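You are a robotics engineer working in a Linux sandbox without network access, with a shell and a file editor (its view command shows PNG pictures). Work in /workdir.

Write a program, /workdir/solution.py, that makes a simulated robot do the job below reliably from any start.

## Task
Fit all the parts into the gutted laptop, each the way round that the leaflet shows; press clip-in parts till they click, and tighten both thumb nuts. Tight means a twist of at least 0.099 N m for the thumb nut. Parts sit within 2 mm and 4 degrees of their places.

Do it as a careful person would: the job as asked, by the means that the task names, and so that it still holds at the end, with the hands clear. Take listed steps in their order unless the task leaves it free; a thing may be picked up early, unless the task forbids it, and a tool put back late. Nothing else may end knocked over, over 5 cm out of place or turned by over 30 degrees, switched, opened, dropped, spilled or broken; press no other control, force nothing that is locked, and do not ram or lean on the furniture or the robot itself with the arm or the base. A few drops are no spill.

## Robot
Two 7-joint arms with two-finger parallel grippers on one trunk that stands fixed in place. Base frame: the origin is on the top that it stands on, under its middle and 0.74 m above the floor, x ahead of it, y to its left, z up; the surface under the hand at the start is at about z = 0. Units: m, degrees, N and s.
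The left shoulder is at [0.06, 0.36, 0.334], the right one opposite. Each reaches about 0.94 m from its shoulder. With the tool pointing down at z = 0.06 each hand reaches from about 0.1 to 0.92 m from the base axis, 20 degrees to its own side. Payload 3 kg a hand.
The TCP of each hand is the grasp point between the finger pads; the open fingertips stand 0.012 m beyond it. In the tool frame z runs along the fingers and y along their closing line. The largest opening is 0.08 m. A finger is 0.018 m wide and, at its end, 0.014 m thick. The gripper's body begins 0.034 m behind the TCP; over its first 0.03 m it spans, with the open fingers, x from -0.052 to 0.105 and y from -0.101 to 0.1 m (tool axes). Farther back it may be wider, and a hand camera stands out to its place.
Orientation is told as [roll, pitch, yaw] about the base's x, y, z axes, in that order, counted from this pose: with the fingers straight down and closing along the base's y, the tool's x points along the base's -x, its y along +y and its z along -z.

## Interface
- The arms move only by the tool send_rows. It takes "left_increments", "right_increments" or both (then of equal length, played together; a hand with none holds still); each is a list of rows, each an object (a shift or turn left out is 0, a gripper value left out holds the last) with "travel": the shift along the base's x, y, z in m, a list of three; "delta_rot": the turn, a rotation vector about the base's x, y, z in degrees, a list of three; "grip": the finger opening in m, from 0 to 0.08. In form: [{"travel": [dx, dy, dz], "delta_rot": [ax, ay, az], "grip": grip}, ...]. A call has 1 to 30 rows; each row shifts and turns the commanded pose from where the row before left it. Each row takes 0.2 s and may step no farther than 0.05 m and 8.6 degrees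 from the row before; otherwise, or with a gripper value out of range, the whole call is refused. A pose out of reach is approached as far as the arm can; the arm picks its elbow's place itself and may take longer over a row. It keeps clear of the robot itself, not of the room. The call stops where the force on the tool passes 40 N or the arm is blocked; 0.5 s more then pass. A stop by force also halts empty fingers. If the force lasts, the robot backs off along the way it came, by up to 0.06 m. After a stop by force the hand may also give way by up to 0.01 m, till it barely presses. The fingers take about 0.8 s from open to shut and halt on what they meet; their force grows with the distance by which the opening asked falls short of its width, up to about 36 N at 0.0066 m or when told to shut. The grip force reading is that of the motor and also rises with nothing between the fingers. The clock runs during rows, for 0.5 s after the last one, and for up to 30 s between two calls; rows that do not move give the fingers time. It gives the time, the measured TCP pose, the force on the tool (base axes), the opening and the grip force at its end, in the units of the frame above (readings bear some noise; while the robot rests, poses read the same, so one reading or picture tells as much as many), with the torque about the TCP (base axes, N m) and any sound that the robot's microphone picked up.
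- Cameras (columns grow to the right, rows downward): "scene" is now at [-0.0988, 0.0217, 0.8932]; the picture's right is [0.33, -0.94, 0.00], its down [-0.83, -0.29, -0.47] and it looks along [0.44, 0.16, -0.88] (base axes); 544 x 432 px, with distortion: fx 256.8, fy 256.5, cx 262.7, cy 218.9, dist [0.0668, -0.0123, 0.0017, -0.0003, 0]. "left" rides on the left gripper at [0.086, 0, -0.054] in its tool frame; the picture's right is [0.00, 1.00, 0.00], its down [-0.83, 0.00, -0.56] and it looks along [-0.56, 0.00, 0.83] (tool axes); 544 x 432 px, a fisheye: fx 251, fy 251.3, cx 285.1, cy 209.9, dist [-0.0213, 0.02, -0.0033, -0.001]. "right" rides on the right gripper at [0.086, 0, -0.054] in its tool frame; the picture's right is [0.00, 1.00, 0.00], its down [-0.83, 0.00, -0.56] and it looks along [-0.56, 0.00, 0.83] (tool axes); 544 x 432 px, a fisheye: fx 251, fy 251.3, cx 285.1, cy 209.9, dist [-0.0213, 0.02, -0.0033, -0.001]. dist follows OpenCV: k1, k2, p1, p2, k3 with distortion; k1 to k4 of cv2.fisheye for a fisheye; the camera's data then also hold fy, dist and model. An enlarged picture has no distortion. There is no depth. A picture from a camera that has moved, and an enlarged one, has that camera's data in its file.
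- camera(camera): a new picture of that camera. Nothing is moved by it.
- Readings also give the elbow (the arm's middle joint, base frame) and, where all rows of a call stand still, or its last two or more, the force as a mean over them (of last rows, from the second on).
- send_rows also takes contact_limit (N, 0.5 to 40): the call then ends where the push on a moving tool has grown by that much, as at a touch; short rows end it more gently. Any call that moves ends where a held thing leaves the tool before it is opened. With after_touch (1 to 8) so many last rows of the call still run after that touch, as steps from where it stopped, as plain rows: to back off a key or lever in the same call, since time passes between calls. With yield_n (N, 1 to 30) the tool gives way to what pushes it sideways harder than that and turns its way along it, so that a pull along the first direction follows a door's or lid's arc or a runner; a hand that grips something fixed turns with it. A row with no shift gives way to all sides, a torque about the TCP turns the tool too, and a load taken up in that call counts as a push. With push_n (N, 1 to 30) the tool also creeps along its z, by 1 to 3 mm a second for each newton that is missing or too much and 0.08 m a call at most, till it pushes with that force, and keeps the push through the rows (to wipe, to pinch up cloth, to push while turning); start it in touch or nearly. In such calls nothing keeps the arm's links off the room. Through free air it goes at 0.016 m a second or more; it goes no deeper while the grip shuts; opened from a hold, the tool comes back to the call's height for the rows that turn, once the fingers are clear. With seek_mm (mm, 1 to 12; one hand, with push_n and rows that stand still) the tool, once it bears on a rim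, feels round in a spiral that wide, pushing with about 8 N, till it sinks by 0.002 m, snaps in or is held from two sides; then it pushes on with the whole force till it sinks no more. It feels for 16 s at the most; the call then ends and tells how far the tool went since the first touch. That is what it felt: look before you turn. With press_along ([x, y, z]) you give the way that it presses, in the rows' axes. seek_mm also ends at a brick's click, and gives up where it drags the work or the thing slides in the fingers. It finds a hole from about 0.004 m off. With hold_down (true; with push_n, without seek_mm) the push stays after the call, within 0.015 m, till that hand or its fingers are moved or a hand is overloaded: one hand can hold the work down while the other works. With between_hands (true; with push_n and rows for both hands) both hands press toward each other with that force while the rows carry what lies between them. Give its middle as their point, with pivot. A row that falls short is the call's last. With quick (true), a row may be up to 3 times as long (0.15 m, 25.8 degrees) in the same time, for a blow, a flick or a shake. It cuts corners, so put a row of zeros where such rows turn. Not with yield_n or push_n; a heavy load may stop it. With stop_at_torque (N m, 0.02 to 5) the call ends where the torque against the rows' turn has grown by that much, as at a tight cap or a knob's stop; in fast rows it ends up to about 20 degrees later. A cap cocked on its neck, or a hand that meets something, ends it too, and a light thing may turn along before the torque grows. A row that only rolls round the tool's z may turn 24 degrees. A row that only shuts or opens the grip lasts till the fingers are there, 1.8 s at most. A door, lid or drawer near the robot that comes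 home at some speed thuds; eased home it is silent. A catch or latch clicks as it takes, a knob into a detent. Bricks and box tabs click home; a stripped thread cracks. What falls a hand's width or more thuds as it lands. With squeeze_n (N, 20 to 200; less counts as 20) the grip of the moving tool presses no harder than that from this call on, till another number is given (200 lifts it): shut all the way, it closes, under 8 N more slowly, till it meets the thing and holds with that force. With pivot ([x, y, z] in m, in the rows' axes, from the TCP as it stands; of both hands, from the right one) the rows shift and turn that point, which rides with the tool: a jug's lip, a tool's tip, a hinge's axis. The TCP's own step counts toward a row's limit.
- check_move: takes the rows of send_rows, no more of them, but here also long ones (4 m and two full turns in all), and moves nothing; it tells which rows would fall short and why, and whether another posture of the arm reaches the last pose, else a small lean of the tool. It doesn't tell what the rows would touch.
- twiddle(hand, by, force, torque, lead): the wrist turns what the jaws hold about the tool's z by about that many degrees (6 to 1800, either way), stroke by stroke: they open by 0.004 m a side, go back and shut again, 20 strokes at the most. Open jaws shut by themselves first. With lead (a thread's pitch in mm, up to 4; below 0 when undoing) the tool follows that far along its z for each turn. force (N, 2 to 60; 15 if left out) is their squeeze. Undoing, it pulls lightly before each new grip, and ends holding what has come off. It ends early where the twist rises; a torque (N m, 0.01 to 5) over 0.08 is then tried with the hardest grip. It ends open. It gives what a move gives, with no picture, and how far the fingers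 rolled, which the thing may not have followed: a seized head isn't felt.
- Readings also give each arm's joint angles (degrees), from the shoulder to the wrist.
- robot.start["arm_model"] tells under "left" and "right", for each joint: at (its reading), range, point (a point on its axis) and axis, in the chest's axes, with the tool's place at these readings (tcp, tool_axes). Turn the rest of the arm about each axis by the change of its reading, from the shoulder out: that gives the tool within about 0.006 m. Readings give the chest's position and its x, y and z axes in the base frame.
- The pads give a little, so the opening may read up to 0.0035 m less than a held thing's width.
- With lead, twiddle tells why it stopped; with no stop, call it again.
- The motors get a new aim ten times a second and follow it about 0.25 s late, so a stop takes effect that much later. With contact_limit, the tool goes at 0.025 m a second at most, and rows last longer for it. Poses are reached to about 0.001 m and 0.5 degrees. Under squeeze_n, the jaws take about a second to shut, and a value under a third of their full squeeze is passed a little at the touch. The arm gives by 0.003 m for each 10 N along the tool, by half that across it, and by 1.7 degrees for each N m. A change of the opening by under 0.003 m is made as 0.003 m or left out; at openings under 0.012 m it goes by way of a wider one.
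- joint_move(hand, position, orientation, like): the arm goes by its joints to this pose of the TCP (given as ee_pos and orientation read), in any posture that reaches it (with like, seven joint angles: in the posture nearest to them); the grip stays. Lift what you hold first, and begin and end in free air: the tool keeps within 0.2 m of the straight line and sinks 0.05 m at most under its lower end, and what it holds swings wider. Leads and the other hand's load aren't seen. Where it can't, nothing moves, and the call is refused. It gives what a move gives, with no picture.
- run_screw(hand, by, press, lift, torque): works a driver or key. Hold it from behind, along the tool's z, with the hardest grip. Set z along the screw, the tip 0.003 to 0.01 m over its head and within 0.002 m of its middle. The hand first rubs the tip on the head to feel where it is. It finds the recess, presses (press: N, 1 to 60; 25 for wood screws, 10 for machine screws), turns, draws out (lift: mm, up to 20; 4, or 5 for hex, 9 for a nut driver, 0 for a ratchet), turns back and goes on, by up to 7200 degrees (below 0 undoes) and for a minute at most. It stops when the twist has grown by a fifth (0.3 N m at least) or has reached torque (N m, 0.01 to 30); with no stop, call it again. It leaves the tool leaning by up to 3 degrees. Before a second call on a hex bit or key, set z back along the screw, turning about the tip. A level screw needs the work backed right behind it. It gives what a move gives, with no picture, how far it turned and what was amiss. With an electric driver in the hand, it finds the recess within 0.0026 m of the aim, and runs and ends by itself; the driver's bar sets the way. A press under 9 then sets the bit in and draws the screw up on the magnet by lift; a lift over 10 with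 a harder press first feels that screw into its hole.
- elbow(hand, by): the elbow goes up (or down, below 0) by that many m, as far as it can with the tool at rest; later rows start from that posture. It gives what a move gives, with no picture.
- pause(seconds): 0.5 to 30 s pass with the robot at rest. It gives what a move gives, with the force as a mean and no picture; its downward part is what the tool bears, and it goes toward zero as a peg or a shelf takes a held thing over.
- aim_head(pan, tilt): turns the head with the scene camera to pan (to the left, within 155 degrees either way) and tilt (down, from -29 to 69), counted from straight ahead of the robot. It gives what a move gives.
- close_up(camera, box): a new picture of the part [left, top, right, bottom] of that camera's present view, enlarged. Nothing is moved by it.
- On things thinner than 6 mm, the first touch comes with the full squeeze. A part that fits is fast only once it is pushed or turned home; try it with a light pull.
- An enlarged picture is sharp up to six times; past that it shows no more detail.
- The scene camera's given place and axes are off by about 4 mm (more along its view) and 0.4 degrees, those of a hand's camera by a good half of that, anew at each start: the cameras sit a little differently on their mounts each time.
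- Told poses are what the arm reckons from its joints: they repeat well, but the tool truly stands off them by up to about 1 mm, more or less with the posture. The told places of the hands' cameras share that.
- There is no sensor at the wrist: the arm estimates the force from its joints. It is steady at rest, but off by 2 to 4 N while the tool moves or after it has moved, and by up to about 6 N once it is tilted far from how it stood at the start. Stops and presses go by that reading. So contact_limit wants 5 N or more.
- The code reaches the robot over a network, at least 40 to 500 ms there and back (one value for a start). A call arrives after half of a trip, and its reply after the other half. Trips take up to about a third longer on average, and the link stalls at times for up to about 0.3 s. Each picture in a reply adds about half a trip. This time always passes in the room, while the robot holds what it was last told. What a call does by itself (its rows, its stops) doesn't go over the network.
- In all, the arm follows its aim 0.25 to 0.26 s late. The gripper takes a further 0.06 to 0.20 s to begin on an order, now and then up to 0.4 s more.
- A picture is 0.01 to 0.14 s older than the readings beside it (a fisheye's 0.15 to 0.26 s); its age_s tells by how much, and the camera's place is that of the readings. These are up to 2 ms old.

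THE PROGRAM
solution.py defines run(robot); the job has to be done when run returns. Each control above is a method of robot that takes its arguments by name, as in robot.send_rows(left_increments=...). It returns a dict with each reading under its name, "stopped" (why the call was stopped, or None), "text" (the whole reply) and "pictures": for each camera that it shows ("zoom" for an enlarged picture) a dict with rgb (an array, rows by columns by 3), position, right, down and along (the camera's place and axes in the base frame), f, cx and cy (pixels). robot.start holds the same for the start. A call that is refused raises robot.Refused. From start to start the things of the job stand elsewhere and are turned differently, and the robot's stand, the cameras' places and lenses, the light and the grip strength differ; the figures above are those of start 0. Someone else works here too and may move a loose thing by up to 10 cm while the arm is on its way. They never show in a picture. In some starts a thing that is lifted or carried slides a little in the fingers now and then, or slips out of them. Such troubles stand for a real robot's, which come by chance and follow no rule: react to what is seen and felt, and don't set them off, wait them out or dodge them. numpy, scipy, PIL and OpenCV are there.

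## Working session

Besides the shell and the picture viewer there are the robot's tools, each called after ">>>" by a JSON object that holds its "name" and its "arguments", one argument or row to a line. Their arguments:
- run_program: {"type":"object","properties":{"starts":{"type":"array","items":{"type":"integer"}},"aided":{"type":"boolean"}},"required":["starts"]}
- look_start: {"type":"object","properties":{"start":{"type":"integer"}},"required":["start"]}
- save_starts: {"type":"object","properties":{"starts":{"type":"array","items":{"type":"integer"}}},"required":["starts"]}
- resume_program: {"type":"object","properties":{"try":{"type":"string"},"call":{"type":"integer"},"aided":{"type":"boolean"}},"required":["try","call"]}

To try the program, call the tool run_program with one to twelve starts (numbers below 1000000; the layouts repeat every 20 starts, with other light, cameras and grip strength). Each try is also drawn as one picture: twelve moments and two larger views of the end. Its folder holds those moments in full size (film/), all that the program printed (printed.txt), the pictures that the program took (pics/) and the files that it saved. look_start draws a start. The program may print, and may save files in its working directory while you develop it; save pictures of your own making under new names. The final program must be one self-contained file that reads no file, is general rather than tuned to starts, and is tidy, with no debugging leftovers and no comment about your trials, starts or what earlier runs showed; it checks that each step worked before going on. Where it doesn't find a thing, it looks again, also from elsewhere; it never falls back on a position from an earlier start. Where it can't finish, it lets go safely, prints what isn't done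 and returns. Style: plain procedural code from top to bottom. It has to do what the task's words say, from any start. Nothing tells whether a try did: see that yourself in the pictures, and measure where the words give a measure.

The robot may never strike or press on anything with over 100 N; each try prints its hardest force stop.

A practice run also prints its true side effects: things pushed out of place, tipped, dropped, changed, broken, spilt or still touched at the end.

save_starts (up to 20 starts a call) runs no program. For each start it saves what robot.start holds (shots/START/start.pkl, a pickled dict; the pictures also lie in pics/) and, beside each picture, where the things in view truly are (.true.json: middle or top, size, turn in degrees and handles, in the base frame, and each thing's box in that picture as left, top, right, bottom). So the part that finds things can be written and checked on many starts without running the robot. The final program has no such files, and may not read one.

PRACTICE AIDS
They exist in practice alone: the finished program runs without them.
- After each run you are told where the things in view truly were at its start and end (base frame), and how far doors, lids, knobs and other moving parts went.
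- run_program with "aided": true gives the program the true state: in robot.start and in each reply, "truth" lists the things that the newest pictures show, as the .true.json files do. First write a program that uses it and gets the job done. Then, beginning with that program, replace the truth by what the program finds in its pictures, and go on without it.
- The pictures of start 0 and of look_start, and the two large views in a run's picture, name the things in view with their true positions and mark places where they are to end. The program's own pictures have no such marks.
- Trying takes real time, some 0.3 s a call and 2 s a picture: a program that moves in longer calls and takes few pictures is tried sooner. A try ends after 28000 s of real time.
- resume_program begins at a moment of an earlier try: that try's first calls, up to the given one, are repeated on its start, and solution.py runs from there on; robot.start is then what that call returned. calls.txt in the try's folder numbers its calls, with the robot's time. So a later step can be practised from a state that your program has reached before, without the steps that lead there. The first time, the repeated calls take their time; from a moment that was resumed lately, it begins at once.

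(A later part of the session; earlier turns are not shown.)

```bash
cd /workdir; cat src/70_handling.py
```

```text
# ---------------------------------------------------------------- choosing how to take a part

LEANS = (0, 15, -15, 28, -24, -33, 38, 46)      # how the tool may lean over the table, the mildest first
step = {"failed": []}       # the step in hand: the hands' poses that failed, who has put the part in its seat


def spare_depth(kind, tip):
    """By how much fingertips may stay over their aim and still hold the part."""
    return min(4, SIDES.get(kind, MODELS[kind][0]["high"] / MM) - tip - 1) * MM


def grips(kind):
    """Each way to hold a part while it is fitted: the tool's pose on the part, the width, how early to let go."""
    leans = LEANS[:1 if kind == "thumb nut" else 3 if kind in CARDS else 4]
    for rank, (x, y, line, width, tip, early) in enumerate(GRIPS[kind]):
        for flip, lean in itertools.product((0, 180), leans):
            tool = flat(x * MM, y * MM, tip * MM, flip + 90 * (line == "x"))
            yield {"cost": 2 * min(rank, 1) + rank / 2 + abs(lean) / 5, "exact": True, "early": early * MM,
                   "tool": tool @ tips_at(4 * MM * np.sign(lean), 0, 0, 0, lean), "spare": spare_depth(kind, tip),
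                   "width": width * MM, "opening": (width + (8 if kind == "main board" else 12)) * MM}


def rough_grips(kind):
    """Ways to hold a part just to move it: leaning, by its very end, or with one finger sweeping it to the other."""
    for x, y, wide, deep, tip in HANDLES[kind]:
        small, thin = max(wide, deep) < 21 and len(HANDLES[kind]) == 1, kind in CARDS
        for yaw, lean, (along, aside) in itertools.product(
                range(0, 360, 15), LEANS[:3] if thin else LEANS,
                ((0, 0), (0.5, 0), (-0.5, 0), (1, 0), (-1, 0), (0, 0.5), (0, -0.5), (0, 1), (0, -1))):
            length, width = np.abs(turn(z=yaw)[:2, :2]) @ (wide, deep) * MM
            askew = 0 if kind in ROUND else 45 - abs(yaw % 90 - 45)
            reach = length / 2 - (0.012 if length > 0.06 else 2 * MM if lean or thin else -2 * MM)
            if kind in ROUND:
                width, reach = wide * MM, 3 * MM
            if width < 0.069 and not (thin and aside) and askew <= (45 * small if not along else 0) + 15 * (length < 0.06):
                slack = abs(aside) * (0.068 - width)
                tool = flat(x * MM, y * MM, tip * MM, yaw) @ tips_at(
                    along * reach + 4 * MM * np.sign(lean), np.sign(aside) * slack / 2, 0, 0, lean)
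                yield {"cost": abs(lean) / 10 + 3 * along ** 2 + 4 * abs(aside) + askew / 10, "exact": False,
                       "tool": tool, "spare": spare_depth(kind, tip), "width": width, "opening": width + 0.012 + slack}


def touches(kind, leans):
    """Ways to set the shut fingertips on a thing's top."""
    x, y, top, wide, deep = np.array(TOPS[kind]) * MM
    for yaw, lean, dx, dy in itertools.product(range(0, 360, 30), leans, (0, 1, -1), (0, 1, -1)):
        yield {"cost": abs(lean) / 8 + 3 * abs(dx) + 3 * abs(dy), "spare": 0, "opening": 0,
               "tool": tips_at(x + dx * wide, y + dy * deep, top, yaw, lean)}


def for_either_hand(holds):
    return sorted(((hold["cost"] + 0.5 * arms[hand]["parked"], hand, hold) for hold in holds for hand in HANDS),
                  key=lambda option: option[0])


def narrowed(kind, options):
    """The same options for a part that lies among other things, with the fingers barely open as well."""
    margin = (2.4 if kind in HEMMED_IN else 4) * MM
    narrow = [(cost + 1.5, hand, dict(hold, opening=hold["width"] + margin)) for cost, hand, hold in options
              if hold["opening"] < hold["width"] + 0.013]
    return sorted(options + narrow, key=lambda option: option[0])


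def variants(kind, pose):
    return [pose @ flat(0, 0, 0, spin) for spin in range(0, 360, ALIKE_AFTER.get(kind, 360))]


def undersides(tool, opening):
    """Points under the open fingertips, and under the hand's body where that comes as low."""
    tips = [(x, side * (opening / 2 + y), TIP) for x in (-0.008, 0, 0.008) for y in (0, 0.004, 0.008, 0.013)
            for side in (1, -1)]
    body = carry(tool, HAND_BALLS[:9, :3])[:, None] + HAND_BALLS[:9, 3, None, None] * np.array(
        [(0, 0, -1), (0.7, 0, -0.7), (-0.7, 0, -0.7), (0, 0.7, -0.7), (0, -0.7, -0.7)])
    return np.vstack([carry(tool, tips), body.reshape(-1, 3)])


def effort(hand, pose, hover, opening):
    """How awkward it is to come down to a pose; infinite where the hand cannot."""
    gap = hand_gap(pose, opening)
    joints = next(postures(hand, hover, pose, spare=0), None) if gap > 0 else None
    if joints is None:
        return np.inf
    beyond = np.maximum(0, [(abs(joints[0]) - 100) / 10, (50 - joints[3]) / 10, (joints[3] - 160) / 8, 8 - gap / MM])
    return abs(joints[4]) / 50 + abs(joints[6] + 45) / 300 + beyond.sum()


def setback(hand, tool):
    """The cost of a pose of the tool for being like those that have failed in this step."""
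    misses = [(who, difference(inv(tool) @ failed)) for who, failed in step["failed"]]
    return sum((3 + 3 * (who == hand)) * max(0, 1 - norm(miss[:3]) / 0.04 - norm(miss[3:]) / 0.8) for who, miss in misses)


def hindrance(kind, part, hold, view):
    """The cost of what is under the hand in a grip, as far as it is known or seen."""
    tool = part @ hold["tool"]
    points = undersides(tool, hold["opening"])
    blocked = (ground_at(points) + laptop["pose"][2, 3] - points[:, 2])[in_laptop(points)].max(initial=0)
    cost = blocked / MM + 10 * (blocked > hold["spare"] + MM)
    low = points[(points[:, 2] < 0.018) & ~within(kind, part, points, 3 * MM)]
    if view and len(low) and part[2, 3] < 5 * MM:
        bare = sample(likeness(view, TABLE), project(view, low * (1, 1, 0)) / 2, outside=0.5)
        cost += 0.8 * np.sum(1 - np.minimum(1, 2 * bare))
    return cost


def seatings(kind, seat, pose):
    """The grips with which each hand can set the part in its seat, with the laptop at this pose: (cost, hand, grip)."""
    found = []
    for cost, hand, hold in for_either_hand(grips(kind)):
        tool = pose @ seat @ hold["tool"]
        cost += effort(hand, tool, at_height(tool, CRUISE), hold["width"] + 4 * MM) + setback(hand, tool) / 2
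        if np.isfinite(cost) and arms[hand]["true"]:
            found.append((cost, hand, hold))
    return sorted(found, key=lambda option: option[0])


def best_plan(kind, parts, options, view=None, limit=np.inf):
    """The cheapest of the options (cost, hand, grip) on any of the part's like poses: (cost, hand, part, grip)."""
    best = limit, None, None, None
    for (cost, hand, hold), part in itertools.product(options, parts):
        tool = part @ hold["tool"]
        if cost < best[0] - 0.3:
            cost += hindrance(kind, part, hold, view) + setback(hand, tool)
        if cost < best[0] - 0.3:
            cost += effort(hand, tool, backed(tool, CRUISE), hold["opening"])
        if cost < best[0] - 0.3 and has_way(hand, backed(tool, CRUISE), tool):
            best = cost, hand, part, hold
    return best


def cramped_grip(kind, part):
    """The grip that leaves the arm most room in a narrow place, with the way there: (hand, grip), or None twice."""
    found = []
    for cost, hand, hold in for_either_hand(rough_grips(kind)):
        tool = part @ hold["tool"]
        gap = min(hand_gap(tool, hold["opening"]), 0.012)
        for least, joints in odd_postures(hand, backed(tool, tool[2, 3] + 0.026), tool) if gap > 3 * MM else []:
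            if least > 4 * MM and balls(hand, joints)[:, 0].min() > room["front"] - 0.14:
                found.append((cost + setback(hand, tool) - min(gap, least) / MM, hand, hold, joints))
    for _, hand, hold, joints in sorted(found, key=lambda f: f[0])[:12]:
        way = winding_route(hand, joints)
        if way:
            return hand, dict(hold, way=way)
    return None, None


def clear_place(robot, hand, kind, hold, options):
    """A pose on the bare table where this hand can lay the part, and from which it can then be fitted; or None."""
    low, high = corners(MODELS[kind]).min(0), corners(MODELS[kind]).max(0)
    foot = np.array(list(itertools.product(*np.linspace(low, high, 7).T[:2], [0])))
    middle = np.mean([arms[h]["points"][0, 1] for h in (hand, options[0][1])])
    areas = [np.array([0.38, y, 0]) for y in np.arange(room["right"] + 0.2, room["left"] - 0.15, 0.2)]
    for area in sorted(areas, key=lambda a: abs(a[1] - middle))[:6]:
        view = None if in_laptop(area, -0.05) else look_over(robot, area, OVER_ALL, 0.3)
        if not view:
            continue
        grid = np.dstack(np.meshgrid(*[np.arange(-0.3, 0.3, 0.004)] * 2, 0)) + area
        bare = sample(np.uint8((likeness(view, TABLE) > 0.3) & (view["hidden"][::2, ::2] == 0)), project(view, grid) / 2)
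        away = 0.004 * cv2.distanceTransform(np.pad(cv2.medianBlur(bare, 3), 1), cv2.DIST_L2, 3)[1:-1, 1:-1]
        spots, places = sorted(grid[::7, ::7][away[::7, ::7] > 0.03], key=lambda s: norm(s - area)), []
        for spot, yaw in itertools.product(spots, range(0, 360, 45)):
            place = flat(spot[0], spot[1], arms[hand]["level"], yaw) @ frame(-foot.mean(0))
            covered = carry(place, foot)
            if sample(away, (covered - grid[0, 0])[:, :2] / 0.004).min() > 0.025 and elbow_room(covered) > 0.04:
                places.append(place)
        for place in places[:300]:
            if best_plan(kind, [place], [(0, hand, hold)], view, 3)[1] \
                    and best_plan(kind, [place], options, view, options[0][0] + 3)[1]:
                return place
    return None


# ---------------------------------------------------------------- taking and setting down a part

def view_of(robot, hand, kind, pose):
    middle = carry(pose, corners(MODELS[kind]).mean(0))
    return with_backdrop(picture_of(robot, hand, middle, 1.15 * radius(MODELS[kind]) + 0.012))


def pick(robot, hand, kind, part, hold):
    """Look at the part from above and from the grip's own side, close on it, and lift it."""
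    def aim(height):
        tool = part @ hold["tool"]
        return backed(tool, tool[2, 3] + height)

    step["failed"].append((hand, aim(0)))
    hover = backed(aim(0), CRUISE + 0.01)
    if "way" in hold:
        wind_in(robot, hand, hold["way"])
    else:
        go(robot, hand, [at_height(hover @ frame((-ahead, 0, 0)), hover[2, 3]) for ahead in (0.06, 0.03, 0, -0.03)])
    grip(robot, hand, hold["opening"] + 0.02)
    view = view_of(robot, hand, kind, part)
    part, spread, share = settle(kind, part, view)
    if share < 0.35 or not search(kind, view, part, 2 * MM, 2):
        step["failed"][-1] = None, aim(0)
        raise Trouble(f"the {kind} is not where it was")
    if "way" not in hold:
        go(robot, hand, [backed(aim(0), CRUISE)], aim(0))
    glide(robot, hand, aim(0.026), pace=0.015)
    lower(robot, hand, aim(0.016), 10 * MM)
    part, spread, share = fit(MODELS[kind], part, spread + DRIFT, view_of(robot, hand, kind, part), 1.5 * MM)
    if share < 0.3 and hold["exact"]:
        raise Trouble(f"the {kind} is not where it was")
    grip(robot, hand, hold["opening"])
    if lower(robot, hand, aim(0), 3.5 * MM) > hold["spare"]:
        raise Trouble(f"the fingers met something on their way to the {kind}")
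    grip(robot, hand, hold["width"] + 1.5 * MM)
    grip(robot, hand, hold["width"] - 2 * MM)
    gap = grip(robot, hand, 0)
    if gap < 5 * MM or hold["exact"] and not -4.5 * MM < gap - hold["width"] < 1.5 * MM:
        grip(robot, hand, hold["opening"])
        raise Trouble(f"the fingers did not close on the {kind}")
    in_hand = inv(tool_pose(hand)) @ part
    rim = carry(in_hand, corners(MODELS[kind]))
    rim = rim[np.argmax(rim @ np.array(list(itertools.product((-1, 1), repeat=3))).T, axis=0)]
    arms[hand]["load"] = dict(hold, kind=kind, taken=in_hand, pose=in_hand, home=tool_pose(hand), gap=gap,
                              balls=np.c_[rim, np.full(8, 4 * MM)])
    seen[kind].pop(0)
    glide(robot, hand, backed(tool_pose(hand), tool_pose(hand)[2, 3] + 0.012), pace=0.004)
    rise(robot, hand)
    check_load(robot, hand)
    step["failed"].pop()


def play(in_hand, *sigmas):
    """The covariance of a held part's pose, from millimetres and degrees along the tool's axes at the fingertips."""
    back, arm = in_hand[:3, :3].T, np.cross(np.eye(3), in_hand[:3, 3] - (0, 0, TIP))
    change = np.block([[back, -back @ arm], [0 * back, back]]) * np.multiply(sigmas, [MM] * 3 + [DEGREE] * 3)
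    return change @ change.T


def holding(hand):
    load = arms[hand]["load"]
    return load is not None and now[hand + "_finger_gap"] > max(2 * MM, load["gap"] - (4 * MM if load["exact"] else 1))


def check_load(robot, hand):
    """See how the part sits in the fingers: as it was taken, shifted by their closing, or slid."""
    load, tool = arms[hand]["load"], tool_pose(hand)
    if not holding(hand):
        raise Trouble(f"the {load['kind']} has slipped out")
    if not load["exact"]:
        return
    view, tried = view_of(robot, hand, load["kind"], tool @ load["taken"]), []
    for sigmas, reach, handicap in (((0.15, 0.3, 0.15, 0.5, 0.3, 0.4), 0.7, 0), ((0.2, 0.8, 0.4, 3, 0.5, 1.5), 2, 0.07),
                                    ((1.5, 0.8, 3, 3, 8, 1.5), 4, 0.25)):
        pose, _, share = fit(MODELS[load["kind"]], tool @ load["taken"], play(load["taken"], *sigmas), view, reach * MM)
        tried.append((share - handicap, handicap, inv(tool) @ pose))
    share, changed, load["pose"] = max(tried, key=lambda t: t[0])
    if share < 0.25 or tilt(load["tool"] @ load["pose"]) > 7:
        raise Trouble(f"the {load['kind']} has slid too far in the fingers")
    if changed:
        load["taken"] = load["pose"]


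def check_laptop(robot, hand, point, spread, covered=()):
    """Measure the laptop's pose from where the hand is; give the covariance."""
    camera, load = carry(tool_pose(hand), CAMERA[:3, 3]), arms[hand]["load"]
    view = picture_of(robot, hand, point + 0.3 * (camera - point) * (1, 1, 0), 0.12)
    for shape in MODELS[load["kind"]][:3] if load else []:
        hide(view, carry(tool_pose(hand) @ load["pose"], corners([shape])), 5)
    return measure_laptop(view, spread, covered)


def set_in(robot, hand, seat, resting):
    """Carry the held part over its seat, line it up by sight, and lower it till it rests; give how high it stays."""
    load = arms[hand]["load"]

    def aim(height):
        tool = laptop["pose"] @ seat @ inv(load["pose"])
        askew = np.degrees(np.arcsin(tool[2, 1])) * (load["kind"] in CARDS)
        return raised(tool @ frame((0, 0, TIP), turn(x=askew)) @ frame((0, 0, -TIP)), height)

    def line_up(unsure):
        check_load(robot, hand)
        return check_laptop(robot, hand, (laptop["pose"] @ seat)[:3, 3], unsure) + DRIFT

    step["failed"].append((hand, laptop["pose"] @ seat @ load["tool"]))
    go(robot, hand, [at_height(aim(0), CRUISE)], aim(0))
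    unsure = line_up(doubt(1.5, 0.6, 0.15, 0.3))
    glide(robot, hand, aim(0.03), pace=0.01)
    lower(robot, hand, aim(0.022), 4 * MM)
    unsure = line_up(unsure)
    lower(robot, hand, aim(0.011), 4 * MM)
    for x, y in np.array([(0, 0), (0, 0), (0.8, 0), (-0.8, 0), (0, 0.8), (0, -0.8)]) * MM:
        unsure = line_up(unsure)
        lower(robot, hand, frame((x, y, 0)) @ aim(max(4 * MM, resting + 1.5 * MM)), 1.5 * MM)
        left = lower(robot, hand, aim(load["early"]), 1.5 * MM, steer=False) + load["early"]
        if left < resting:
            return left
        glide(robot, hand, raised(tool_pose(hand), 0.013 - left), pace=0.004)
    laptop["lost"] = True
    raise Trouble(f"the {load['kind']} does not go into its place")


def let_go(robot, hand, room_to_open):
    grip(robot, hand, max(0.015, arms[hand]["load"]["width"] + 2 * room_to_open))
    arms[hand]["load"] = None
    glide(robot, hand, raised(tool_pose(hand), 0.018), pace=0.006)


def lay_down(robot, hand, tool):
    """Lower the held part till it stands, with the tool at this pose, and leave it there."""
    load = arms[hand]["load"]
    go(robot, hand, [backed(tool, CRUISE)], tool)
    glide(robot, hand, backed(tool, tool[2, 3] + 0.016), pace=0.01)
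    lower(robot, hand, tool)
    seen[load["kind"]].insert(0, (1, tool_pose(hand) @ load["pose"]))
    let_go(robot, hand, 4 * MM)


def come_down(robot, kind, pose, holds):
    """Bring a hand's shut fingertips just over their place in the handiest of these holds: (hand, the tool's pose)."""
    _, hand, _, hold = best_plan(kind, [pose], for_either_hand(holds))
    if not hand:
        raise Trouble(f"no hand can touch the {kind}")
    tool = pose @ hold["tool"]
    step["failed"].append((hand, tool))
    go(robot, hand, [backed(tool, CRUISE)], tool)
    grip(robot, hand, 0)
    glide(robot, hand, backed(tool, tool[2, 3] + 0.014), pace=0.015)
    lower(robot, hand, backed(tool, tool[2, 3] + 6 * MM), 4 * MM)
    return hand, tool


def press(robot, kind, place):
    """Press a part in its place; tell whether it is home."""
    hand, tool = come_down(robot, kind, laptop["pose"] @ place, touches(kind, LEANS[:4]))
    rest = force(hand)
    lower(robot, hand, raised(tool, -2.5 * MM), steer=False)
    gap = push(robot, hand, rest, 32 if kind in CLIP_IN else 12, step["heard"]) - tool[2, 3]
    glide(robot, hand, backed(tool, tool[2, 3] + 0.02), pace=0.01)
    return snapped(step["heard"]) if kind in CLIP_IN else gap < 1.5 * MM


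def elbow_room(points):
    """How far the nearest of these points is from the room's things, the arms' feet and the table's edge."""
    feet = np.array([arms[hand]["points"][0, :2] for hand in HANDS])
    return min(room_gap(points).min(), norm(points[:, None, :2] - feet, axis=2).min() - 0.09,
               points[:, 0].min() - room["front"])


def crowding(points):
    """How badly a part with these corners is hemmed in."""
    return -elbow_room(points) - elbow_room(points.mean(0, keepdims=True)) + 0.1 * in_laptop(points, 0.01).any()


def draw_out(robot, kind, part):
    """Bear on a part that cannot be gripped where it lies and draw it toward the open table."""
    hand, tool = come_down(robot, kind, part, touches(kind, LEANS))
    rim, shifts = carry(part, corners(MODELS[kind])), [turn(z=way) @ (0.05, 0, 0) for way in range(0, 360, 20)]
    lower(robot, hand, raised(tool, -2.5 * MM), steer=False)
    for shift in sorted(shifts, key=lambda s: crowding(rim + s))[:6]:
        joints = solve(hand, frame(shift) @ tool, posture(hand))
        if joints is not None and min(hand_gap(frame(share * shift) @ tool, 0) for share in (0.2, 0.5, 1)) > 0:
            send(robot, hand, rows_to(hand, frame(shift) @ tool_pose(hand), 3 * MM), push_n=10, press_along=[0, 0, -1])
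            break
    send(robot, hand, [{"travel": [0, 0, 6 * MM]}] * 3)
    rise(robot, hand)


def sweeps(kind, part, view):
    """Ways for the end of a speaker to push a part out over bare table: (cost, its pose, the shift)."""
    rim = carry(part, corners(MODELS[kind]))
    for way, side, far in itertools.product(range(0, 360, 5), (0, 180), (0.07, 0.11, 0.15)):
        ahead = turn(z=way)[:, 0]
        behind = ((rim - part[:3, 3]) @ ahead).min() - 0.018
        start = flat(*(part[:3, 3] + behind * ahead), way + side) @ frame((0, 0.013, 1.5 * MM))
        both = np.vstack([rim, carry(start, corners(MODELS["speaker"]))])
        swept = np.vstack([both + share * far * ahead for share in np.linspace(0, 1, 8)])
        if elbow_room(swept) > 2 * MM and not in_laptop(swept, 4 * MM).any():
            ground = swept[~within(kind, part, swept, 4 * MM)] * (1, 1, 0)
            bare = sample(likeness(view, TABLE), project(view, ground) / 2, outside=0.5) > 0.2
            yield 50 * crowding(rim + far * ahead) - 10 * bare.mean(), start, far * ahead


def rake_plan(kind, part, view, speaker, sight):
    """The best sweep for which a hand can take the speaker by its other end: (hand, its pose, grip, start, shift)."""
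    ends, plans = [g for g in rough_grips("speaker") if g["tool"][1, 3] > 0.02 and g["opening"] < 0.04], []
    for (cost, start, shift), (more, hand, hold) in itertools.product(sweeps(kind, part, view), for_either_hand(ends)):
        low = np.array([point for point in undersides(start @ hold["tool"], 0.025) if point[2] < 0.035])
        near = sum(in_laptop(np.vstack([low, low + shift]), margin * MM).any() for margin in range(1, 7))
        if near < 6:
            plans.append((cost + more + near + setback(hand, start @ hold["tool"]), hand, hold, start, shift))
    for _, hand, hold, start, shift in sorted(plans, key=lambda plan: plan[0]):
        first, last = start @ hold["tool"], frame(shift) @ start @ hold["tool"]
        if hand_gap(first, 0.025) > 0 and has_way(hand, backed(first, CRUISE), first, last, backed(last, CRUISE)):
            pose = best_plan("speaker", variants("speaker", speaker), [(0, hand, hold)], sight)[2]
            if pose is not None:
                return hand, pose, hold, start, shift
    raise Trouble(f"the {kind} lies out of reach")


def rake_out(robot, kind, part, view):
    """Push a small part that no finger can reach toward the open table with a speaker, and put that back."""
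    hand, speaker, hold, start, shift = rake_plan(kind, part, view, *locate(robot, "speaker"))
    pick(robot, hand, "speaker", speaker, hold)
    tool = start @ hold["tool"]
    step["failed"].append((hand, tool))
    go(robot, hand, [backed(tool, CRUISE)], tool, frame(shift) @ tool)
    glide(robot, hand, backed(tool, tool[2, 3] + 0.016), pace=0.01)
    if lower(robot, hand, tool) > 3 * MM:
        raise Trouble(f"the speaker does not get down beside the {kind}")
    seen[kind].insert(0, (1, frame(shift) @ part))
    glide(robot, hand, frame(shift) @ tool, pace=0.005)
    glide(robot, hand, frame(0.9 * shift) @ tool, pace=0.005)
    lay_down(robot, hand, arms[hand]["load"]["home"])


def hooks(way):
    """Ways to set the shut fingertips inside the laptop's wall that leads when it slides this way."""
    wall = np.abs(turn(z=way)[:2, 0]) @ MODELS["laptop"][0]["rim"].max(0)
    for aside, flip in itertools.product((0.019, -0.019), (0, 180)):
        yield {"cost": 0, "spare": 0, "opening": 0, "tool": flat(0, 0, 0, way) @ tips_at(wall - 0.016, aside, 0.014, flip)}


def slide_laptop(robot, steps):
    """Slide the laptop a little, over bare table, where that makes the seats of these steps easier to reach."""
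    view, start = find_laptop(robot), laptop["pose"]
    rim = carry(start, edge_points([block(0, 0, 345, 235, 0, 0, FLOOR)])[::10, :3])

    def hardship(shift):
        swept = np.vstack([rim + share * shift for share in (0.5, 1)])
        bare = sample(likeness(view, TABLE), project(view, swept[~in_laptop(swept, 0.008)]) / 2) if shift.any() else 1
        costs = [seatings(kind, seat, frame(shift) @ start) for kind, seat in steps]
        return sum(c[0][0] if c else 30 for c in costs) + 25 * np.sum(bare < 0.15) / len(rim) \
            + 100 * (elbow_room(rim + shift) < min(0.005, elbow_room(rim)))

    best = hardship(np.zeros(3)) - 2, None, None
    for way, far in itertools.product(range(0, 360, 90), (SLIDE, 0.6 * SLIDE)):
        shift = turn(z=heading(start) + way) @ (far, 0, 0)
        holds = [hold for hold in hooks(way) if hand_gap(frame(1.1 * shift) @ start @ hold["tool"], 0) > 0]
        if norm(laptop["slid"] + shift) < 1.1 * SLIDE and best_plan("laptop", [start], for_either_hand(holds), None, 6)[1]:
            best = min(best, (hardship(shift), shift, holds), key=lambda option: option[0])
    _, shift, holds = best
    if holds:
        hand, tool = come_down(robot, "laptop", start, holds)
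        if lower(robot, hand, tool) > 2 * MM:
            raise Trouble("the fingers do not get behind the laptop's wall")
        laptop["lost"], way = True, shift / norm(shift)
        for _ in range(8):
            gone = (tool_pose(hand) - tool)[:3, 3] @ way - 4 * MM
            if gone < norm(shift) - 3 * MM:
                send(robot, hand, rows_to(hand, frame((norm(shift) - gone) * way) @ tool_pose(hand), 2 * MM) + [{}])
        laptop["slid"] += gone * way
        send(robot, hand, [{"travel": (-2 * MM * way).tolist()}] * (1 if now["stopped"] else 4))
        rise(robot, hand)
        find_laptop(robot)


def screw_down(robot, hand, left):
    """Run the nut down its stud, of which so much is left, and tighten it; tell whether the twist was reached."""
    send(robot, hand, [{"delta_rot": [0, 0, -10]}] * 9)
    arms[hand]["load"], to_go = None, 360 * (left / PITCH + 2)
    while to_go > 0 and not now["stopped"]:
        now.update(robot.twiddle(hand=hand, by=float(np.clip(to_go, 120, 720)), lead=PITCH / MM, torque=TIGHT))
        to_go -= max(now["fingers rolled"], 120)
    reached = "torque" in str(now["stopped"])
    now.update(robot.twiddle(hand=hand, by=120, lead=PITCH / MM, torque=1.25 * TIGHT, force=36))
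    reached = reached or "torque" in str(now["stopped"])
    glide(robot, hand, raised(tool_pose(hand), 0.018), pace=0.006)
    return reached


def tighten_again(robot, seat, place):
    """Come down over a nut that stands on its stud and go on turning it; tell whether the twist was reached."""
    nut = laptop["pose"] @ frame(place[:3, 3])
    _, hand, _, hold = best_plan("thumb nut", [nut], for_either_hand(grips("thumb nut")))
    if not hand:
        raise Trouble("no hand reaches the thumb nut")
    tool = nut @ hold["tool"]
    go(robot, hand, [at_height(tool, CRUISE)], tool)
    grip(robot, hand, hold["width"] + 8 * MM)
    lower(robot, hand, tool)
    return screw_down(robot, hand, max(0, place[2, 3] - seat[2, 3]))


def inspect(robot, hand, kind, seat, over):
    """Where the part lies in the laptop, if that is in its seat and about so far over it; else None."""
    point, expected = (laptop["pose"] @ seat)[:3, 3], raised(seat, over)
    for turned in heading(tool_pose(hand)) - bearing_of(hand, point) + np.array([0, 120]):
        overlook(robot, hand, point, 0.1, turned)
        grip(robot, hand, 0.06)
        check_laptop(robot, hand, point, doubt(1.2, 0.6, 0.15, 0.3), moved(MODELS[kind], expected, False))
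        view = view_of(robot, hand, kind, laptop["pose"] @ expected)
        tried = [fit(MODELS[kind], laptop["pose"] @ raised(expected, more), doubt(1.5, 0.7, 1.5, 2), view, 2 * MM)
                 for more in ((0, 3 * MM, 6 * MM) if kind == "thumb nut" else (0,))]
        pose, _, share = max(tried, key=lambda t: t[2] - 20 * t[0][2, 3])
        place = inv(laptop["pose"]) @ pose
        if share > 0.42 and apart(place, seat) < 1.7 * MM and abs(heading(place)) < 3.5 and tilt(place) < 6:
            return place
    return None
```

```bash
cd /workdir; cat src/60_locating.py src/90_run.py
```

```text
# ---------------------------------------------------------------- where the things are

laptop = {"fitted": [], "lost": False, "slid": np.zeros(3)}     # also its pose, and its relief seen from above
seen = {}       # for each kind of part, where loose ones seem to be, the surest first: (score, pose)
DRIFT = doubt(0.25, 0.2, 0.05, 0.08)        # what a move of the arm adds to the doubt about a thing's pose


def moved(model, pose, sharp=True):
    return [dict(shape, rim=shape["rim"] @ pose[:2, :2].T + pose[:2, 3], low=shape["low"] + pose[2, 3],
                 high=shape["high"] + pose[2, 3], sharp=shape["sharp"] and sharp) for shape in model]


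def corners(model):
    return np.vstack([np.c_[shape["rim"], np.full(len(shape["rim"]), shape[level])]
                      for shape in model for level in ("low", "high")])


def levelled(pose, level):
    return flat(pose[0, 3], pose[1, 3], level, heading(pose))


def tilt(pose):
    return np.degrees(np.arccos(min(1, abs(pose[2, 2]))))


def within(kind, pose, point, margin=0.0):
    rim = MODELS[kind][0]["rim"]
    return (np.abs(carry(inv(pose), point)[..., :2]) < rim.max(0) + margin).all(-1)


def in_laptop(point, margin=0.0):
    return "pose" in laptop and within("laptop", laptop["pose"], point, margin)


def add_to_laptop(shapes):
    """Let the laptop's model grow by what has been fitted."""
    MODELS["laptop"] = MODELS["laptop"] + shapes
    laptop["relief"] = np.maximum(paint(MODELS["laptop"], lambda p: p[..., :2] / MM + 200, (400, 400))[1], 0)


def ground_at(points):
    """The height of the table, or of the laptop and its fitted parts, under each point."""
    return sample(laptop["relief"], carry(inv(laptop["pose"]), points)[:, :2] / MM + 200, cv2.INTER_NEAREST)[:, 0]


def could_lie(kind, pose):
    """Whether a loose part can be here: on the table, and not in the place of a fitted twin."""
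    twins = [laptop["pose"] @ place for name, place in laptop["fitted"] if name == kind]
    return pose[0, 3] > room["front"] - 0.02 and room_gap(pose[None, :3, 3])[0] > 0 \
        and all(apart(pose, twin) > 0.015 for twin in twins)


def with_backdrop(view):
    """Note with the view how the laptop alone would look in it."""
    if "backdrop" not in view:
        view["backdrop"] = paint(MODELS["laptop"], lambda p: project(view, carry(laptop["pose"], p)),
                                 view["hidden"].shape)[0]
        view["expected"] = dict(view, rgb=view["backdrop"] / arms[view["hand"]]["gain"], maps={})
    return view


def outline_fit(kind, pose, view, aslant):
    """Fit a thing roughly, lying level or perhaps on something: (share of its edges found, pose)."""
    reach = max(3 * MM, radius(MODELS[kind]) / 20)
    level, _, share = fit(MODELS[kind], pose, doubt(4, 5, 4 if kind == "main board" else 0.5, 6), view, reach)
    tried = [(share, level)]
    if aslant and share < 0.7:
        for x, y in ((0, 0), (12, 0), (-12, 0), (0, 12), (0, -12)):
            tilted, _, share = fit(MODELS[kind], pose @ frame(axes=turn(x, y)), doubt(4, 5, 8, 6), view, reach)
            tried.append((share - 0.05, tilted))
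    return max(tried, key=lambda t: t[0])


def sightings(kind, views, near, reach):
    """Where the views show a loose thing of this kind, on the table or in the laptop, surest first: (score, pose)."""
    level = max(near[2, 3], 0) if near is not None else TRAY if kind in CARDS else 5 * MM * (kind == "main board")
    found = []
    for view, inside in itertools.product(views, (False, True)):
        start = flat(*(view["point"] if near is None else near[:3, 3])[:2], TRAY if inside else level, -90)
        if not inside or in_laptop(start[:3, 3], reach):
            for score, pose in search(kind, view, start, reach, 40 if kind == "laptop" else 180)[:12]:
                if could_lie(kind, pose) and in_laptop(pose[:3, 3]) == inside:
                    usual = search(kind, with_backdrop(view)["expected"], pose, 4 * MM, 5) if inside else []
                    found.append((score - (usual[0][0] if usual else 0), pose, view))
    checked = []
    for rank, (score, pose, view) in enumerate(sorted(found, key=lambda f: -f[0])[:12]):
        share, pose = outline_fit(kind, pose, view, rank < 3 and "pose" in laptop)
        checked.append((score * share, pose))
    distinct = []
    for score, pose in sorted(checked, key=lambda f: -f[0]):
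        if score > 0.15 and all(apart(pose, better) > 0.015 for _, better in distinct):
            distinct.append((score, pose))
    return distinct


def find_leaflet():
    """Find the leaflet's foot: a strip of light paper, as long as the sheet is wide, with bare table before it."""
    found, bright = [], [np.float32(view["rgb"] @ arms[view["hand"]]["gain"] > 3 * 135) for view in room["views"]]
    for yaw in range(-110, -69):
        axes = flat(room["back"] - 0.26, (room["left"] + room["right"]) / 2, 0, yaw)
        ground = carry(axes, np.dstack(np.meshgrid(np.arange(-1, 1, 0.003), np.arange(-0.2, 0.2, 0.003), 0)))
        table, paper, count = 0, 0, 0.01
        for view, light in zip(room["views"], bright):
            pixels = project(view, ground)
            shown = sample(1 - view["hidden"], pixels, cv2.INTER_NEAREST) * (ground[..., 0] < room["back"] - 0.05)
            table = np.maximum(table, shown * sample(likeness(view, TABLE), pixels / 2))
            paper, count = paper + shown * sample(light, pixels), count + shown
        strip = int(LEAFLET / 0.003), 3
        score = cv2.blur(table, strip)[:-3] * cv2.blur(paper / count * (1 - table), strip)[3:]
        row, column = np.unravel_index(score.argmax(), score.shape)
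        found.append((score.max(), flat(*ground[row + 2, column], yaw)))
    score, foot = max(found, key=lambda f: f[0])
    if score < 0.15:
        raise Trouble("the leaflet is not in sight")
    room["leaflet"] = foot


def take_stock(robot, kinds, turned=0):
    """Survey the table and note where the things of these kinds seem to be."""
    survey(robot, turned)
    if "leaflet" not in room:
        find_leaflet()
    larger = []
    for kind in sorted(kinds, key=lambda k: -radius(MODELS[k])):
        found = [(score * (0.4 if any(within(*thing, pose[:3, 3]) for thing in larger) else 1), pose)
                 for score, pose in sightings(kind, room["views"], None, 0.25)]
        seen[kind] = sorted(found, key=lambda f: -f[0])[:4]
        larger += [(kind, pose) for _, pose in seen[kind][:1] if kind != "laptop"]


def settle(kind, pose, view):
    """Fit a loose thing closely; where it seems to lie flat on the table or on the tray, use that knowledge."""
    model, eye = MODELS[kind], view["pose"][:3, 3]
    pose, spread, share = fit(model, pose, doubt(3, 4, 3, 4), view, 2.5 * MM)
    tried, top = [(share - 0.2, (pose, spread, share))], carry(pose, (0, 0, model[0]["high"]))
    levels = [] if in_laptop(pose[:3, 3]) else [0, TRAY] if kind in CARDS else [0]
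    for level in np.add(levels, arms[view["hand"]]["level"]):
        x, y, _ = eye + (top - eye) * (eye[2] - level - model[0]["high"]) / (eye[2] - top[2])
        found = fit(model, flat(x, y, level, heading(pose)), doubt(1.5, 0.35, 0.15, 2), view, 1.2 * MM)
        tried.append((found[2] - 0.02 * abs(pose[2, 3] - level) / (MM + 2 * np.sqrt(spread[2, 2])), found))
    return max(tried, key=lambda t: t[0])[1]


def look_over(robot, point, height, reach, turned=0):
    """A view of a point from above, by the handier arm that can get there; None if neither can."""
    for hand in sorted(HANDS, key=lambda h: strain(h, point)):
        try:
            overlook(robot, hand, point, height, turned)
            return picture_of(robot, hand, point, reach)
        except Trouble as trouble:
            print(f"Looking with the other hand: {trouble}.")
    return None


def strain(hand, point):
    return abs(norm(arms[hand]["points"][0, :2] - point[:2]) - 0.46) + 0.08 * arms[hand]["parked"]


def locate(robot, kind):
    """Find a loose part from close by: where it was last seen, and failing that anywhere on the table."""
    doubtful = []
    for turned, least in ((None, 0.28), (90, 0.17), (-90, 0.17)):
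        if turned is not None:
            print(f"Looking all over the table for the {kind}.")
            take_stock(robot, [kind], turned)
            seen[kind] = sorted(seen[kind] + doubtful, key=lambda f: -f[0])[:4]
        while seen[kind]:
            near = seen[kind].pop(0)[1]
            for aside, height in ((0, 0.2), (100, 0.16)):
                view = look_over(robot, near[:3, 3], height, 0.16, aside)
                found = sightings(kind, [with_backdrop(view)], near, 0.13) if view else []
                good = [pose for score, pose in found if score > max(least, 0.7 * found[0][0])]
                if good:
                    pose = min(good, key=lambda p: apart(p, near))
                    seen[kind] = [(1, pose)] + [(s, p) for s, p in seen[kind] if apart(p, pose) > 0.015]
                    return settle(kind, pose, view)[0], view
                doubtful += found[:1]
    raise Trouble(f"the {kind} is nowhere to be seen")


def find_laptop(robot):
    """Find the laptop anew, by its rim and by whatever is fitted in it; give the view of it."""
    for turned in (0, 90, -90):
        view = look_over(robot, laptop["pose"][:3, 3], OVER_ALL, 0.3, turned)
        found = search("laptop", view, levelled(laptop["pose"], 0), 0.13, 40)[:3] + [(0, laptop["pose"])] if view else []
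        for _, pose in found:
            pose = fit(MODELS["laptop"], pose, doubt(8, 3, 0.3, 3), view, 9 * MM)[0]
            pose, _, share = fit(MODELS["laptop"], pose, doubt(3, 2, 0.3, 1), view, 2.5 * MM)
            if share > 0.5:
                laptop["pose"] = pose
                measure_laptop(look_over(robot, pose[:3, 3], 0.15, 0.15, turned) or view, doubt(2.5, 1, 0.2, 0.6))
                return view
    raise Trouble("the laptop is not to be found")


def measure_laptop(view, spread, covered=()):
    """Correct the laptop's pose by a view in which it should be near where it was; give the covariance."""
    reach = 2 * np.sqrt(spread[0, 0]) + 0.6 * MM
    pose, unsure, share = fit(MODELS["laptop"] + list(covered), laptop["pose"], spread, view, reach)
    laptop["lost"] = share < 0.27
    if laptop["lost"]:
        raise Trouble("the laptop is not where it was")
    laptop["pose"] = pose
    return unsure


def calibrate(robot, hand):
    """View the laptop from several sides, feel its floor, and work out how the camera truly sits on the hand."""
    spots = carry(laptop["pose"], np.array([(85, -70, 0), (85, 35, 0), (-15, 35, 0), (-44, -70, 0)]) * MM)
    spot = min(spots, key=lambda point: strain(hand, point) + (not has_way(hand, upright(*point[:2], 0.03, 0))) / 10)
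    plain, place, views = bearing_of(hand, spot), laptop["pose"], []
    for aside, height, ahead in ((0, 0.25, 0.05), (30, 0.15, 0.06), (80, 0.09, -0.02), (150, 0.12, -0.04),
                                 (-40, 0.12, -0.05), (-160, 0.12, -0.04), (-80, 0.09, -0.02), (0, 0.075, 0)):
        pose = upright(*carry(flat(*spot[:2], height, plain + aside), (-ahead, 0, 0)), plain + aside)
        if has_way(hand, pose):
            go(robot, hand, [pose])
            views.append(picture_of(robot, hand, spot, 0.16))
    above = go(robot, hand, [upright(*spot[:2], CRUISE, plain + aside) for aside in (0, 45, -45, 90, -90)])
    grip(robot, hand, 0)
    floor = raised(above, 10 * MM + TIP - CRUISE)
    glide(robot, hand, raised(floor, 0.022))
    level = lower(robot, hand, raised(floor, -4 * MM), steer=False) - 4 * MM
    glide(robot, hand, above)
    grip(robot, hand, 0.08)
    views.append(picture_of(robot, hand, spot, 0.16))
    place, mount, laptop["lost"] = levelled(place, level), np.eye(4), True
    if abs(level) > 3 * MM:
        raise Trouble(f"the {hand} hand does not feel the laptop's floor")
    for spread, reach in ((doubt(6, 4, 0.4, 1), 9 * MM), (doubt(2, 2, 0.4, 0.5), 2.5 * MM), (doubt(2, 2, 0.4, 0.5), MM)):
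        measured = []
        for view in views:
            view["pose"] = view["told"] @ mount
            pose, unsure, share = fit(MODELS["laptop"], place, spread, view, reach)
            if share > 0.3:
                measured.append((view["told"], inv(view["pose"]) @ pose, inv(np.linalg.cholesky(unsure + DRIFT))))

        def misses(x):
            truly = place @ flat(x[6], x[7], 0, x[8] / DEGREE)
            return np.concatenate([x[:6] / (5 * MM, 5 * MM, 5 * MM, 0.006, 0.006, 0.006)] + [
                scale @ difference(inv(told @ nudge(x[:6]) @ relative) @ truly) for told, relative, scale in measured])

        x = least_squares(misses, np.zeros(9), loss="soft_l1", x_scale=MM).x
        place, mount = place @ flat(x[6], x[7], 0, x[8] / DEGREE), nudge(x[:6])
    if len(measured) < max(3, len(views) - 2) or share < 0.3:
        raise Trouble(f"the {hand} camera does not see the laptop where it was")
    arms[hand].update(mount=mount, level=level, true=True)
    laptop.update(pose=place, lost=False)
# ---------------------------------------------------------------- the job

TRIES = 7
SMALL = 0.03        # parts within this radius can be carried out of a narrow place


def look_round(robot):
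    """Measure the room, lift the hands over everything, and find the laptop and the parts."""
    measure_room(robot)
    for hand in HANDS:
        tool = tool_pose(hand)
        glide(robot, hand, frame((-0.02 * (tool[0, 3] > 0.4), 0, max(0, OVER_ALL - tool[2, 3]))) @ tool)
    take_stock(robot, ["laptop", *GRIPS], 90 * ("laptop" in seen))
    if not seen["laptop"]:
        raise Trouble("the laptop is not in sight")
    laptop["pose"] = seen["laptop"][0][1]
    seen["cooling fan"] += [(0, levelled(pose, 0)) for _, pose in seen["main board"][:1]]
    add_to_laptop([])


def take(robot, kind, seat):
    """Find the part and pick it up in a grip that suits its seat, moving it out of a corner first if need be."""
    for bother in (6, 10, 15, 25):
        part, view = locate(robot, kind)
        options, rough = seatings(kind, seat, laptop["pose"]), for_either_hand(rough_grips(kind))
        least, among = options[0][0], in_laptop(part[:3, 3], 0.03)
        cost, hand, pose, hold = best_plan(kind, variants(kind, part), narrowed(kind, options) if among else options, view)
        _, fetcher, _, loose = best_plan(kind, [part], narrowed(kind, rough) if among else rough, view, cost - least - bother)
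        if not hand and not fetcher and radius(MODELS[kind]) < SMALL:
            fetcher, loose = cramped_grip(kind, part)
        place = clear_place(robot, fetcher, kind, loose, options) if fetcher else None
        if place is not None:
            pick(robot, fetcher, kind, part, loose)
            lay_down(robot, fetcher, place @ loose["tool"])
        elif hand:
            pick(robot, hand, kind, pose, hold)
            return hand
        elif radius(MODELS[kind]) < SMALL and kind != "speaker":
            rake_out(robot, kind, part, view)
        else:
            draw_out(robot, kind, part)
    raise Trouble(f"the {kind} cannot be brought within a good grip")


def bring(robot, kind, seat):
    """Take a part and leave it in its seat; a nut is screwed down at once."""
    options = seatings(kind, seat, laptop["pose"])
    if not options or options[0][0] > 5 and not step["failed"]:
        slide_laptop(robot, seats()[len(laptop["fitted"]):][:4])
    if not seatings(kind, seat, laptop["pose"]):
        raise Trouble(f"no hand reaches the place of the {kind}")
    hand = take(robot, kind, seat)
    step.update(heard=len(sounds), pressed=0, tight=False, over=0)
    if kind == "thumb nut":
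        left = set_in(robot, hand, raised(seat, 3 * MM), 4 * MM) + 3 * MM
        step["hand"] = hand
        step["tight"] = screw_down(robot, hand, left)
    else:
        left = set_in(robot, hand, seat, arms[hand]["load"]["early"] + (4.5 * MM if kind in CLIP_IN else 1.5 * MM))
        step.update(hand=hand, over=min(left, 2 * MM) * (kind in CLIP_IN))
        let_go(robot, hand, 1.2 * MM if kind in HEMMED_IN else 3 * MM)


def fit_part(robot, kind, seat):
    """Bring a part to its seat unless it lies there already, see that it lies right, and make it fast."""
    if not step["hand"]:
        bring(robot, kind, seat)
    place = inspect(robot, step["hand"], kind, seat, step["over"])
    if place is None and (snapped(step["heard"]) and kind in CLIP_IN or step["tight"]):
        place = seat
    if place is None or step["pressed"] > 2:
        step["hand"], laptop["lost"] = None, True
        seen[kind].insert(0, (1, laptop["pose"] @ seat))
        raise Trouble(f"the {kind} does not lie right in its place")
    if kind == "thumb nut":
        step["tight"] = step["tight"] and place[2, 3] < seat[2, 3] + 1.5 * MM or tighten_again(robot, seat, place)
        home = step["tight"]
    else:
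        step["pressed"] += 1
        home = kind == "heat sink" and place[2, 3] < seat[2, 3] + 1.5 * MM or press(robot, kind, levelled(place, seat[2, 3]))
    if not home:
        raise Trouble(f"the {kind} does not go home")
    laptop["fitted"].append((kind, levelled(place, seat[2, 3])))
    add_to_laptop(moved(MODELS[kind], laptop["fitted"][-1][1]))


def recover(robot):
    """Put back what is still held, note where a part that slipped out has fallen, and lift the hands."""
    for hand in HANDS:
        load = arms[hand]["load"]
        if holding(hand):
            lay_down(robot, hand, load["home"])
        elif load:
            fallen, arms[hand]["load"] = tool_pose(hand) @ load["pose"], None
            if load["exact"] and norm((fallen - laptop["pose"] @ step["seat"])[:3, 3]) < 0.025:
                step["hand"] = hand
            else:
                seen[load["kind"]].insert(0, (1, levelled(fallen, 0)))
        rise(robot, hand)
    if laptop["lost"]:
        find_laptop(robot)


def persist(robot, tries, action, *arguments):
    """Try an action till it works, putting things in order before each try; tell whether it worked."""
    for _ in range(tries):
        try:
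            recover(robot)
            action(robot, *arguments)
            return True
        except (Trouble, robot.Refused, ValueError, cv2.error) as trouble:
            print(f"Trouble: {trouble}.")
    return False


def seats():
    return [(kind, frame(np.array(foot) * MM)) for kind, *foot in STEPS]


def get_ready(robot):
    now.update(robot.start)
    learn_arms(robot.start)
    return persist(robot, 2, look_round) and sum(persist(robot, 3, calibrate, hand) for hand in HANDS[::-1]) > 0


def do_step(robot, kind, seat):
    step.update(seat=seat, failed=[], hand=None, heard=len(sounds), pressed=0, tight=False, over=0)
    return persist(robot, TRIES, fit_part, kind, seat)


def run(robot):
    if get_ready(robot):
        for kind, seat in seats():
            if not do_step(robot, kind, seat):
                break
    for hand in HANDS:
        if not persist(robot, 2, park, hand) and arms[hand]["load"]:
            lower(robot, hand, at_height(tool_pose(hand), TIP))
            let_go(robot, hand, 4 * MM)
    for kind, _ in seats()[len(laptop["fitted"]):]:
        print(f"Not done: the {kind}.")
```

```bash
cd /workdir; cat st.sh; W=210 sh st.sh 061_start10 13 | cut -c1-210 | grep -v "^ *[0-9]* *[0-9]* send" | head -120
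```

```text
# st.sh run_start step [pattern]: the log of one step
d=/workdir/runs/$1; awk -v s="$2" '$3=="STEP"{on=($4==s)} on' $d/log.txt | grep -E "${3:- <|heard|STOP|REFUSED|STEP|FAILED|picture}" | sed 's/np.float64//g; s/-0\.0\b/0/g; s/\b0\.0\b/0/g; s/(\[0, 0, 0\], \[0, 0, 0\])//; s/, \[0, 0, 0\])/)/; s/ t [0-9.]* / /; s/  */ /g; s/^ *\([0-9]*\) [0-9]* /\1 /; s/ [0-9.]*s / /' | sed "s/stops so far.*//" | cut -c1-${W:-200}
1196 STEP 13 hinge cover
1205 joint_move REFUSED it found no way there; nothing moved
1206 joint_move REFUSED it found no way there; nothing moved
1207 joint_move REFUSED it found no way there; nothing moved
1208 joint_move REFUSED it found no way there; nothing moved
1209 picture 203 left [ 0.013 -0.092 -0.003] 0.16
1209 <locate ('hinge cover', '(14.94 -92.70 -1.11 | 5.21 2.10 -139.85)')
1209 <best_plan None
1209 <best_plan (7.4, 'left', -140, '(-3.23 12.07 16.80 | 180.00 -46.00 -75.00)', False, 58)
1214 picture 204 left [0.38 0.328 0. ] 0.3
1214 <clear_place (332.00 336.00 -0.50 | 0.00 0.00 -45.00)
1216 joint_move REFUSED it found no way there; nothing moved
1217 joint_move REFUSED it found no way there; nothing moved
1218 joint_move REFUSED it found no way there; nothing moved
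1219 joint_move REFUSED it found no way there; nothing moved
1220 joint_move REFUSED it found no way there; nothing moved
1221 joint_move REFUSED it found no way there; nothing moved
1221 joint_move REFUSED it found no way there; nothing moved
1221 joint_move REFUSED it found no way there; nothing moved
1223 picture 205 left [ 0.014 -0.092 0.004] 0.038542867825258925
1224 joint_move REFUSED it found no way there; nothing moved
1224 joint_move REFUSED it found no way there; nothing moved
1225 joint_move REFUSED it found no way there; nothing moved
1226 joint_move REFUSED it found no way there; nothing moved
1226 joint_move REFUSED it found no way there; nothing moved
1227 joint_move REFUSED it found no way there; nothing moved
1228 joint_move REFUSED it found no way there; nothing moved
1228 joint_move REFUSED it found no way there; nothing moved
1236 joint_move REFUSED it found no way there; nothing moved
1237 joint_move REFUSED it found no way there; nothing moved
1238 joint_move REFUSED it found no way there; nothing moved
1239 joint_move REFUSED it found no way there; nothing moved
1246 joint_move REFUSED it found no way there; nothing moved
1247 joint_move REFUSED it found no way there; nothing moved
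1248 joint_move REFUSED it found no way there; nothing moved
1249 joint_move REFUSED it found no way there; nothing moved
1248 <pick TROUBLE the left hand has no clear way to its aim
1248 <fit_part TROUBLE the left hand has no clear way to its aim
1251 joint_move REFUSED it found no way there; nothing moved
1253 picture 206 left [ 0.015 -0.093 -0.001] 0.16
1253 <locate ('hinge cover', '(15.79 -93.84 -1.98 | 11.31 0.89 -139.78)')
1253 <best_plan None
1253 <best_plan (8.2, 'right', -140, '(0.24 0.91 16.76 | 180.00 24.00 75.00)', False, 58)
1257 picture 207 left [ 0.38 -0.072 0. ] 0.3
1257 <clear_place (444.00 -8.00 -0.90 | 0.00 0.00 90.00)
1263 picture 208 right [ 0.015 -0.093 0.003] 0.038542867825258925
1263 <pick TROUBLE the right hand has no clear way to its aim
1263 <fit_part TROUBLE the right hand has no clear way to its aim
1271 picture 209 left [ 0.016 -0.095 -0.001] 0.16
1271 <locate ('hinge cover', '(15.37 -93.35 -2.92 | 7.66 0.63 -139.84)')
1271 <best_plan None
1271 <best_plan (12.9, 'left', -140, '(-3.23 12.07 16.80 | 180.00 -46.00 -75.00)', False, 58)
1276 picture 210 left [0.38 0.328 0. ] 0.3
1276 <clear_place (332.00 336.00 -0.50 | 0.00 0.00 -45.00)
1281 picture 211 left [ 0.015 -0.093 0.002] 0.038542867825258925
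1282 joint_move REFUSED it found no way there; nothing moved
1282 joint_move REFUSED it found no way there; nothing moved
1282 joint_move REFUSED it found no way there; nothing moved
1283 joint_move REFUSED it found no way there; nothing moved
1284 joint_move REFUSED it found no way there; nothing moved
1285 joint_move REFUSED it found no way there; nothing moved
1285 joint_move REFUSED it found no way there; nothing moved
1286 joint_move REFUSED it found no way there; nothing moved
1294 joint_move REFUSED it found no way there; nothing moved
1295 joint_move REFUSED it found no way there; nothing moved
1296 joint_move REFUSED it found no way there; nothing moved
1297 joint_move REFUSED it found no way there; nothing moved
1304 joint_move REFUSED it found no way there; nothing moved
1305 joint_move REFUSED it found no way there; nothing moved
1306 joint_move REFUSED it found no way there; nothing moved
1307 joint_move REFUSED it found no way there; nothing moved
1306 <pick TROUBLE the left hand has no clear way to its aim
1306 <fit_part TROUBLE the left hand has no clear way to its aim
1309 joint_move REFUSED it found no way there; nothing moved
1311 picture 212 left [ 0.015 -0.093 -0.002] 0.16
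1311 <locate ('hinge cover', '(15.19 -93.35 -2.41 | 8.05 0.42 -139.99)')
1311 <best_plan None
1311 <best_plan (13.8, 'right', -140, '(12.10 0.94 16.76 | 180.00 24.00 90.00)', False, 80)
1312 joint_move REFUSED it found no way there; nothing moved
1312 joint_move REFUSED it found no way there; nothing moved
1312 joint_move REFUSED it found no way there; nothing moved
1313 joint_move REFUSED it found no way there; nothing moved
1314 picture 213 left [ 0.38 -0.072 0. ] 0.3
1314 <clear_place (388.00 -176.00 -0.90 | 0.00 0.00 45.00)
1321 picture 214 right [ 0.015 -0.093 0.003] 0.038542867825258925
1321 <pick TROUBLE the right hand has no clear way to its aim
1321 <fit_part TROUBLE the right hand has no clear way to its aim
1329 picture 215 left [ 0.015 -0.093 -0.002] 0.16
1329 <locate ('hinge cover', '(15.45 -93.53 -2.69 | 7.83 1.22 -139.82)')
1329 <best_plan None
1329 <best_plan (15.0, 'left', -140, '(-3.78 14.10 17.05 | 180.00 33.00 105.00)', False, 58)
1334 picture 216 left [0.38 0.328 0. ] 0.3
1334 <clear_place (332.00 336.00 -0.50 | 0.00 0.00 -45.00)
1339 picture 217 left [ 0.015 -0.093 0.002] 0.038542867825258925
1343 picture 218 left [ 0.014 -0.092 0.005] 0.038542867825258925
1353 <pick TROUBLE the fingers did not close on the hinge cover
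1353 <fit_part TROUBLE the fingers did not close on the hinge cover
1359 picture 219 left [ 0.015 -0.094 -0.002] 0.16
1359 <locate ('hinge cover', '(-4.49 -101.30 -1.72 | 10.03 -0.69 -140.88)')
1359 <best_plan None
1359 <best_plan (12.0, 'left', -141, '(-3.23 12.07 16.80 | 180.00 -46.00 -75.00)', False, 58)
1364 picture 220 left [0.38 0.328 0. ] 0.3
1364 <clear_place (332.00 336.00 -0.50 | 0.00 0.00 -45.00)
1370 joint_move REFUSED it found no way there; nothing moved
1371 joint_move REFUSED it found no way there; nothing moved
1372 joint_move REFUSED it found no way there; nothing moved
1373 joint_move REFUSED it found no way there; nothing moved
1374 joint_move REFUSED it found no way there; nothing moved
1375 joint_move REFUSED it found no way there; nothing moved
1376 joint_move REFUSED it found no way there; nothing moved
1377 joint_move REFUSED it found no way there; nothing moved
1379 picture 221 left [-0.005 -0.101 0.003] 0.038542867825258925
1380 joint_move REFUSED it found no way there; nothing moved
1381 joint_move REFUSED it found no way there; nothing moved
1381 joint_move REFUSED it found no way there; nothing moved
1381 joint_move REFUSED it found no way there; nothing moved
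1381 joint_move REFUSED it found no way there; nothing moved
1382 joint_move REFUSED it found no way there; nothing moved
1382 joint_move REFUSED it found no way there; nothing moved
1382 joint_move REFUSED it found no way there; nothing moved
```

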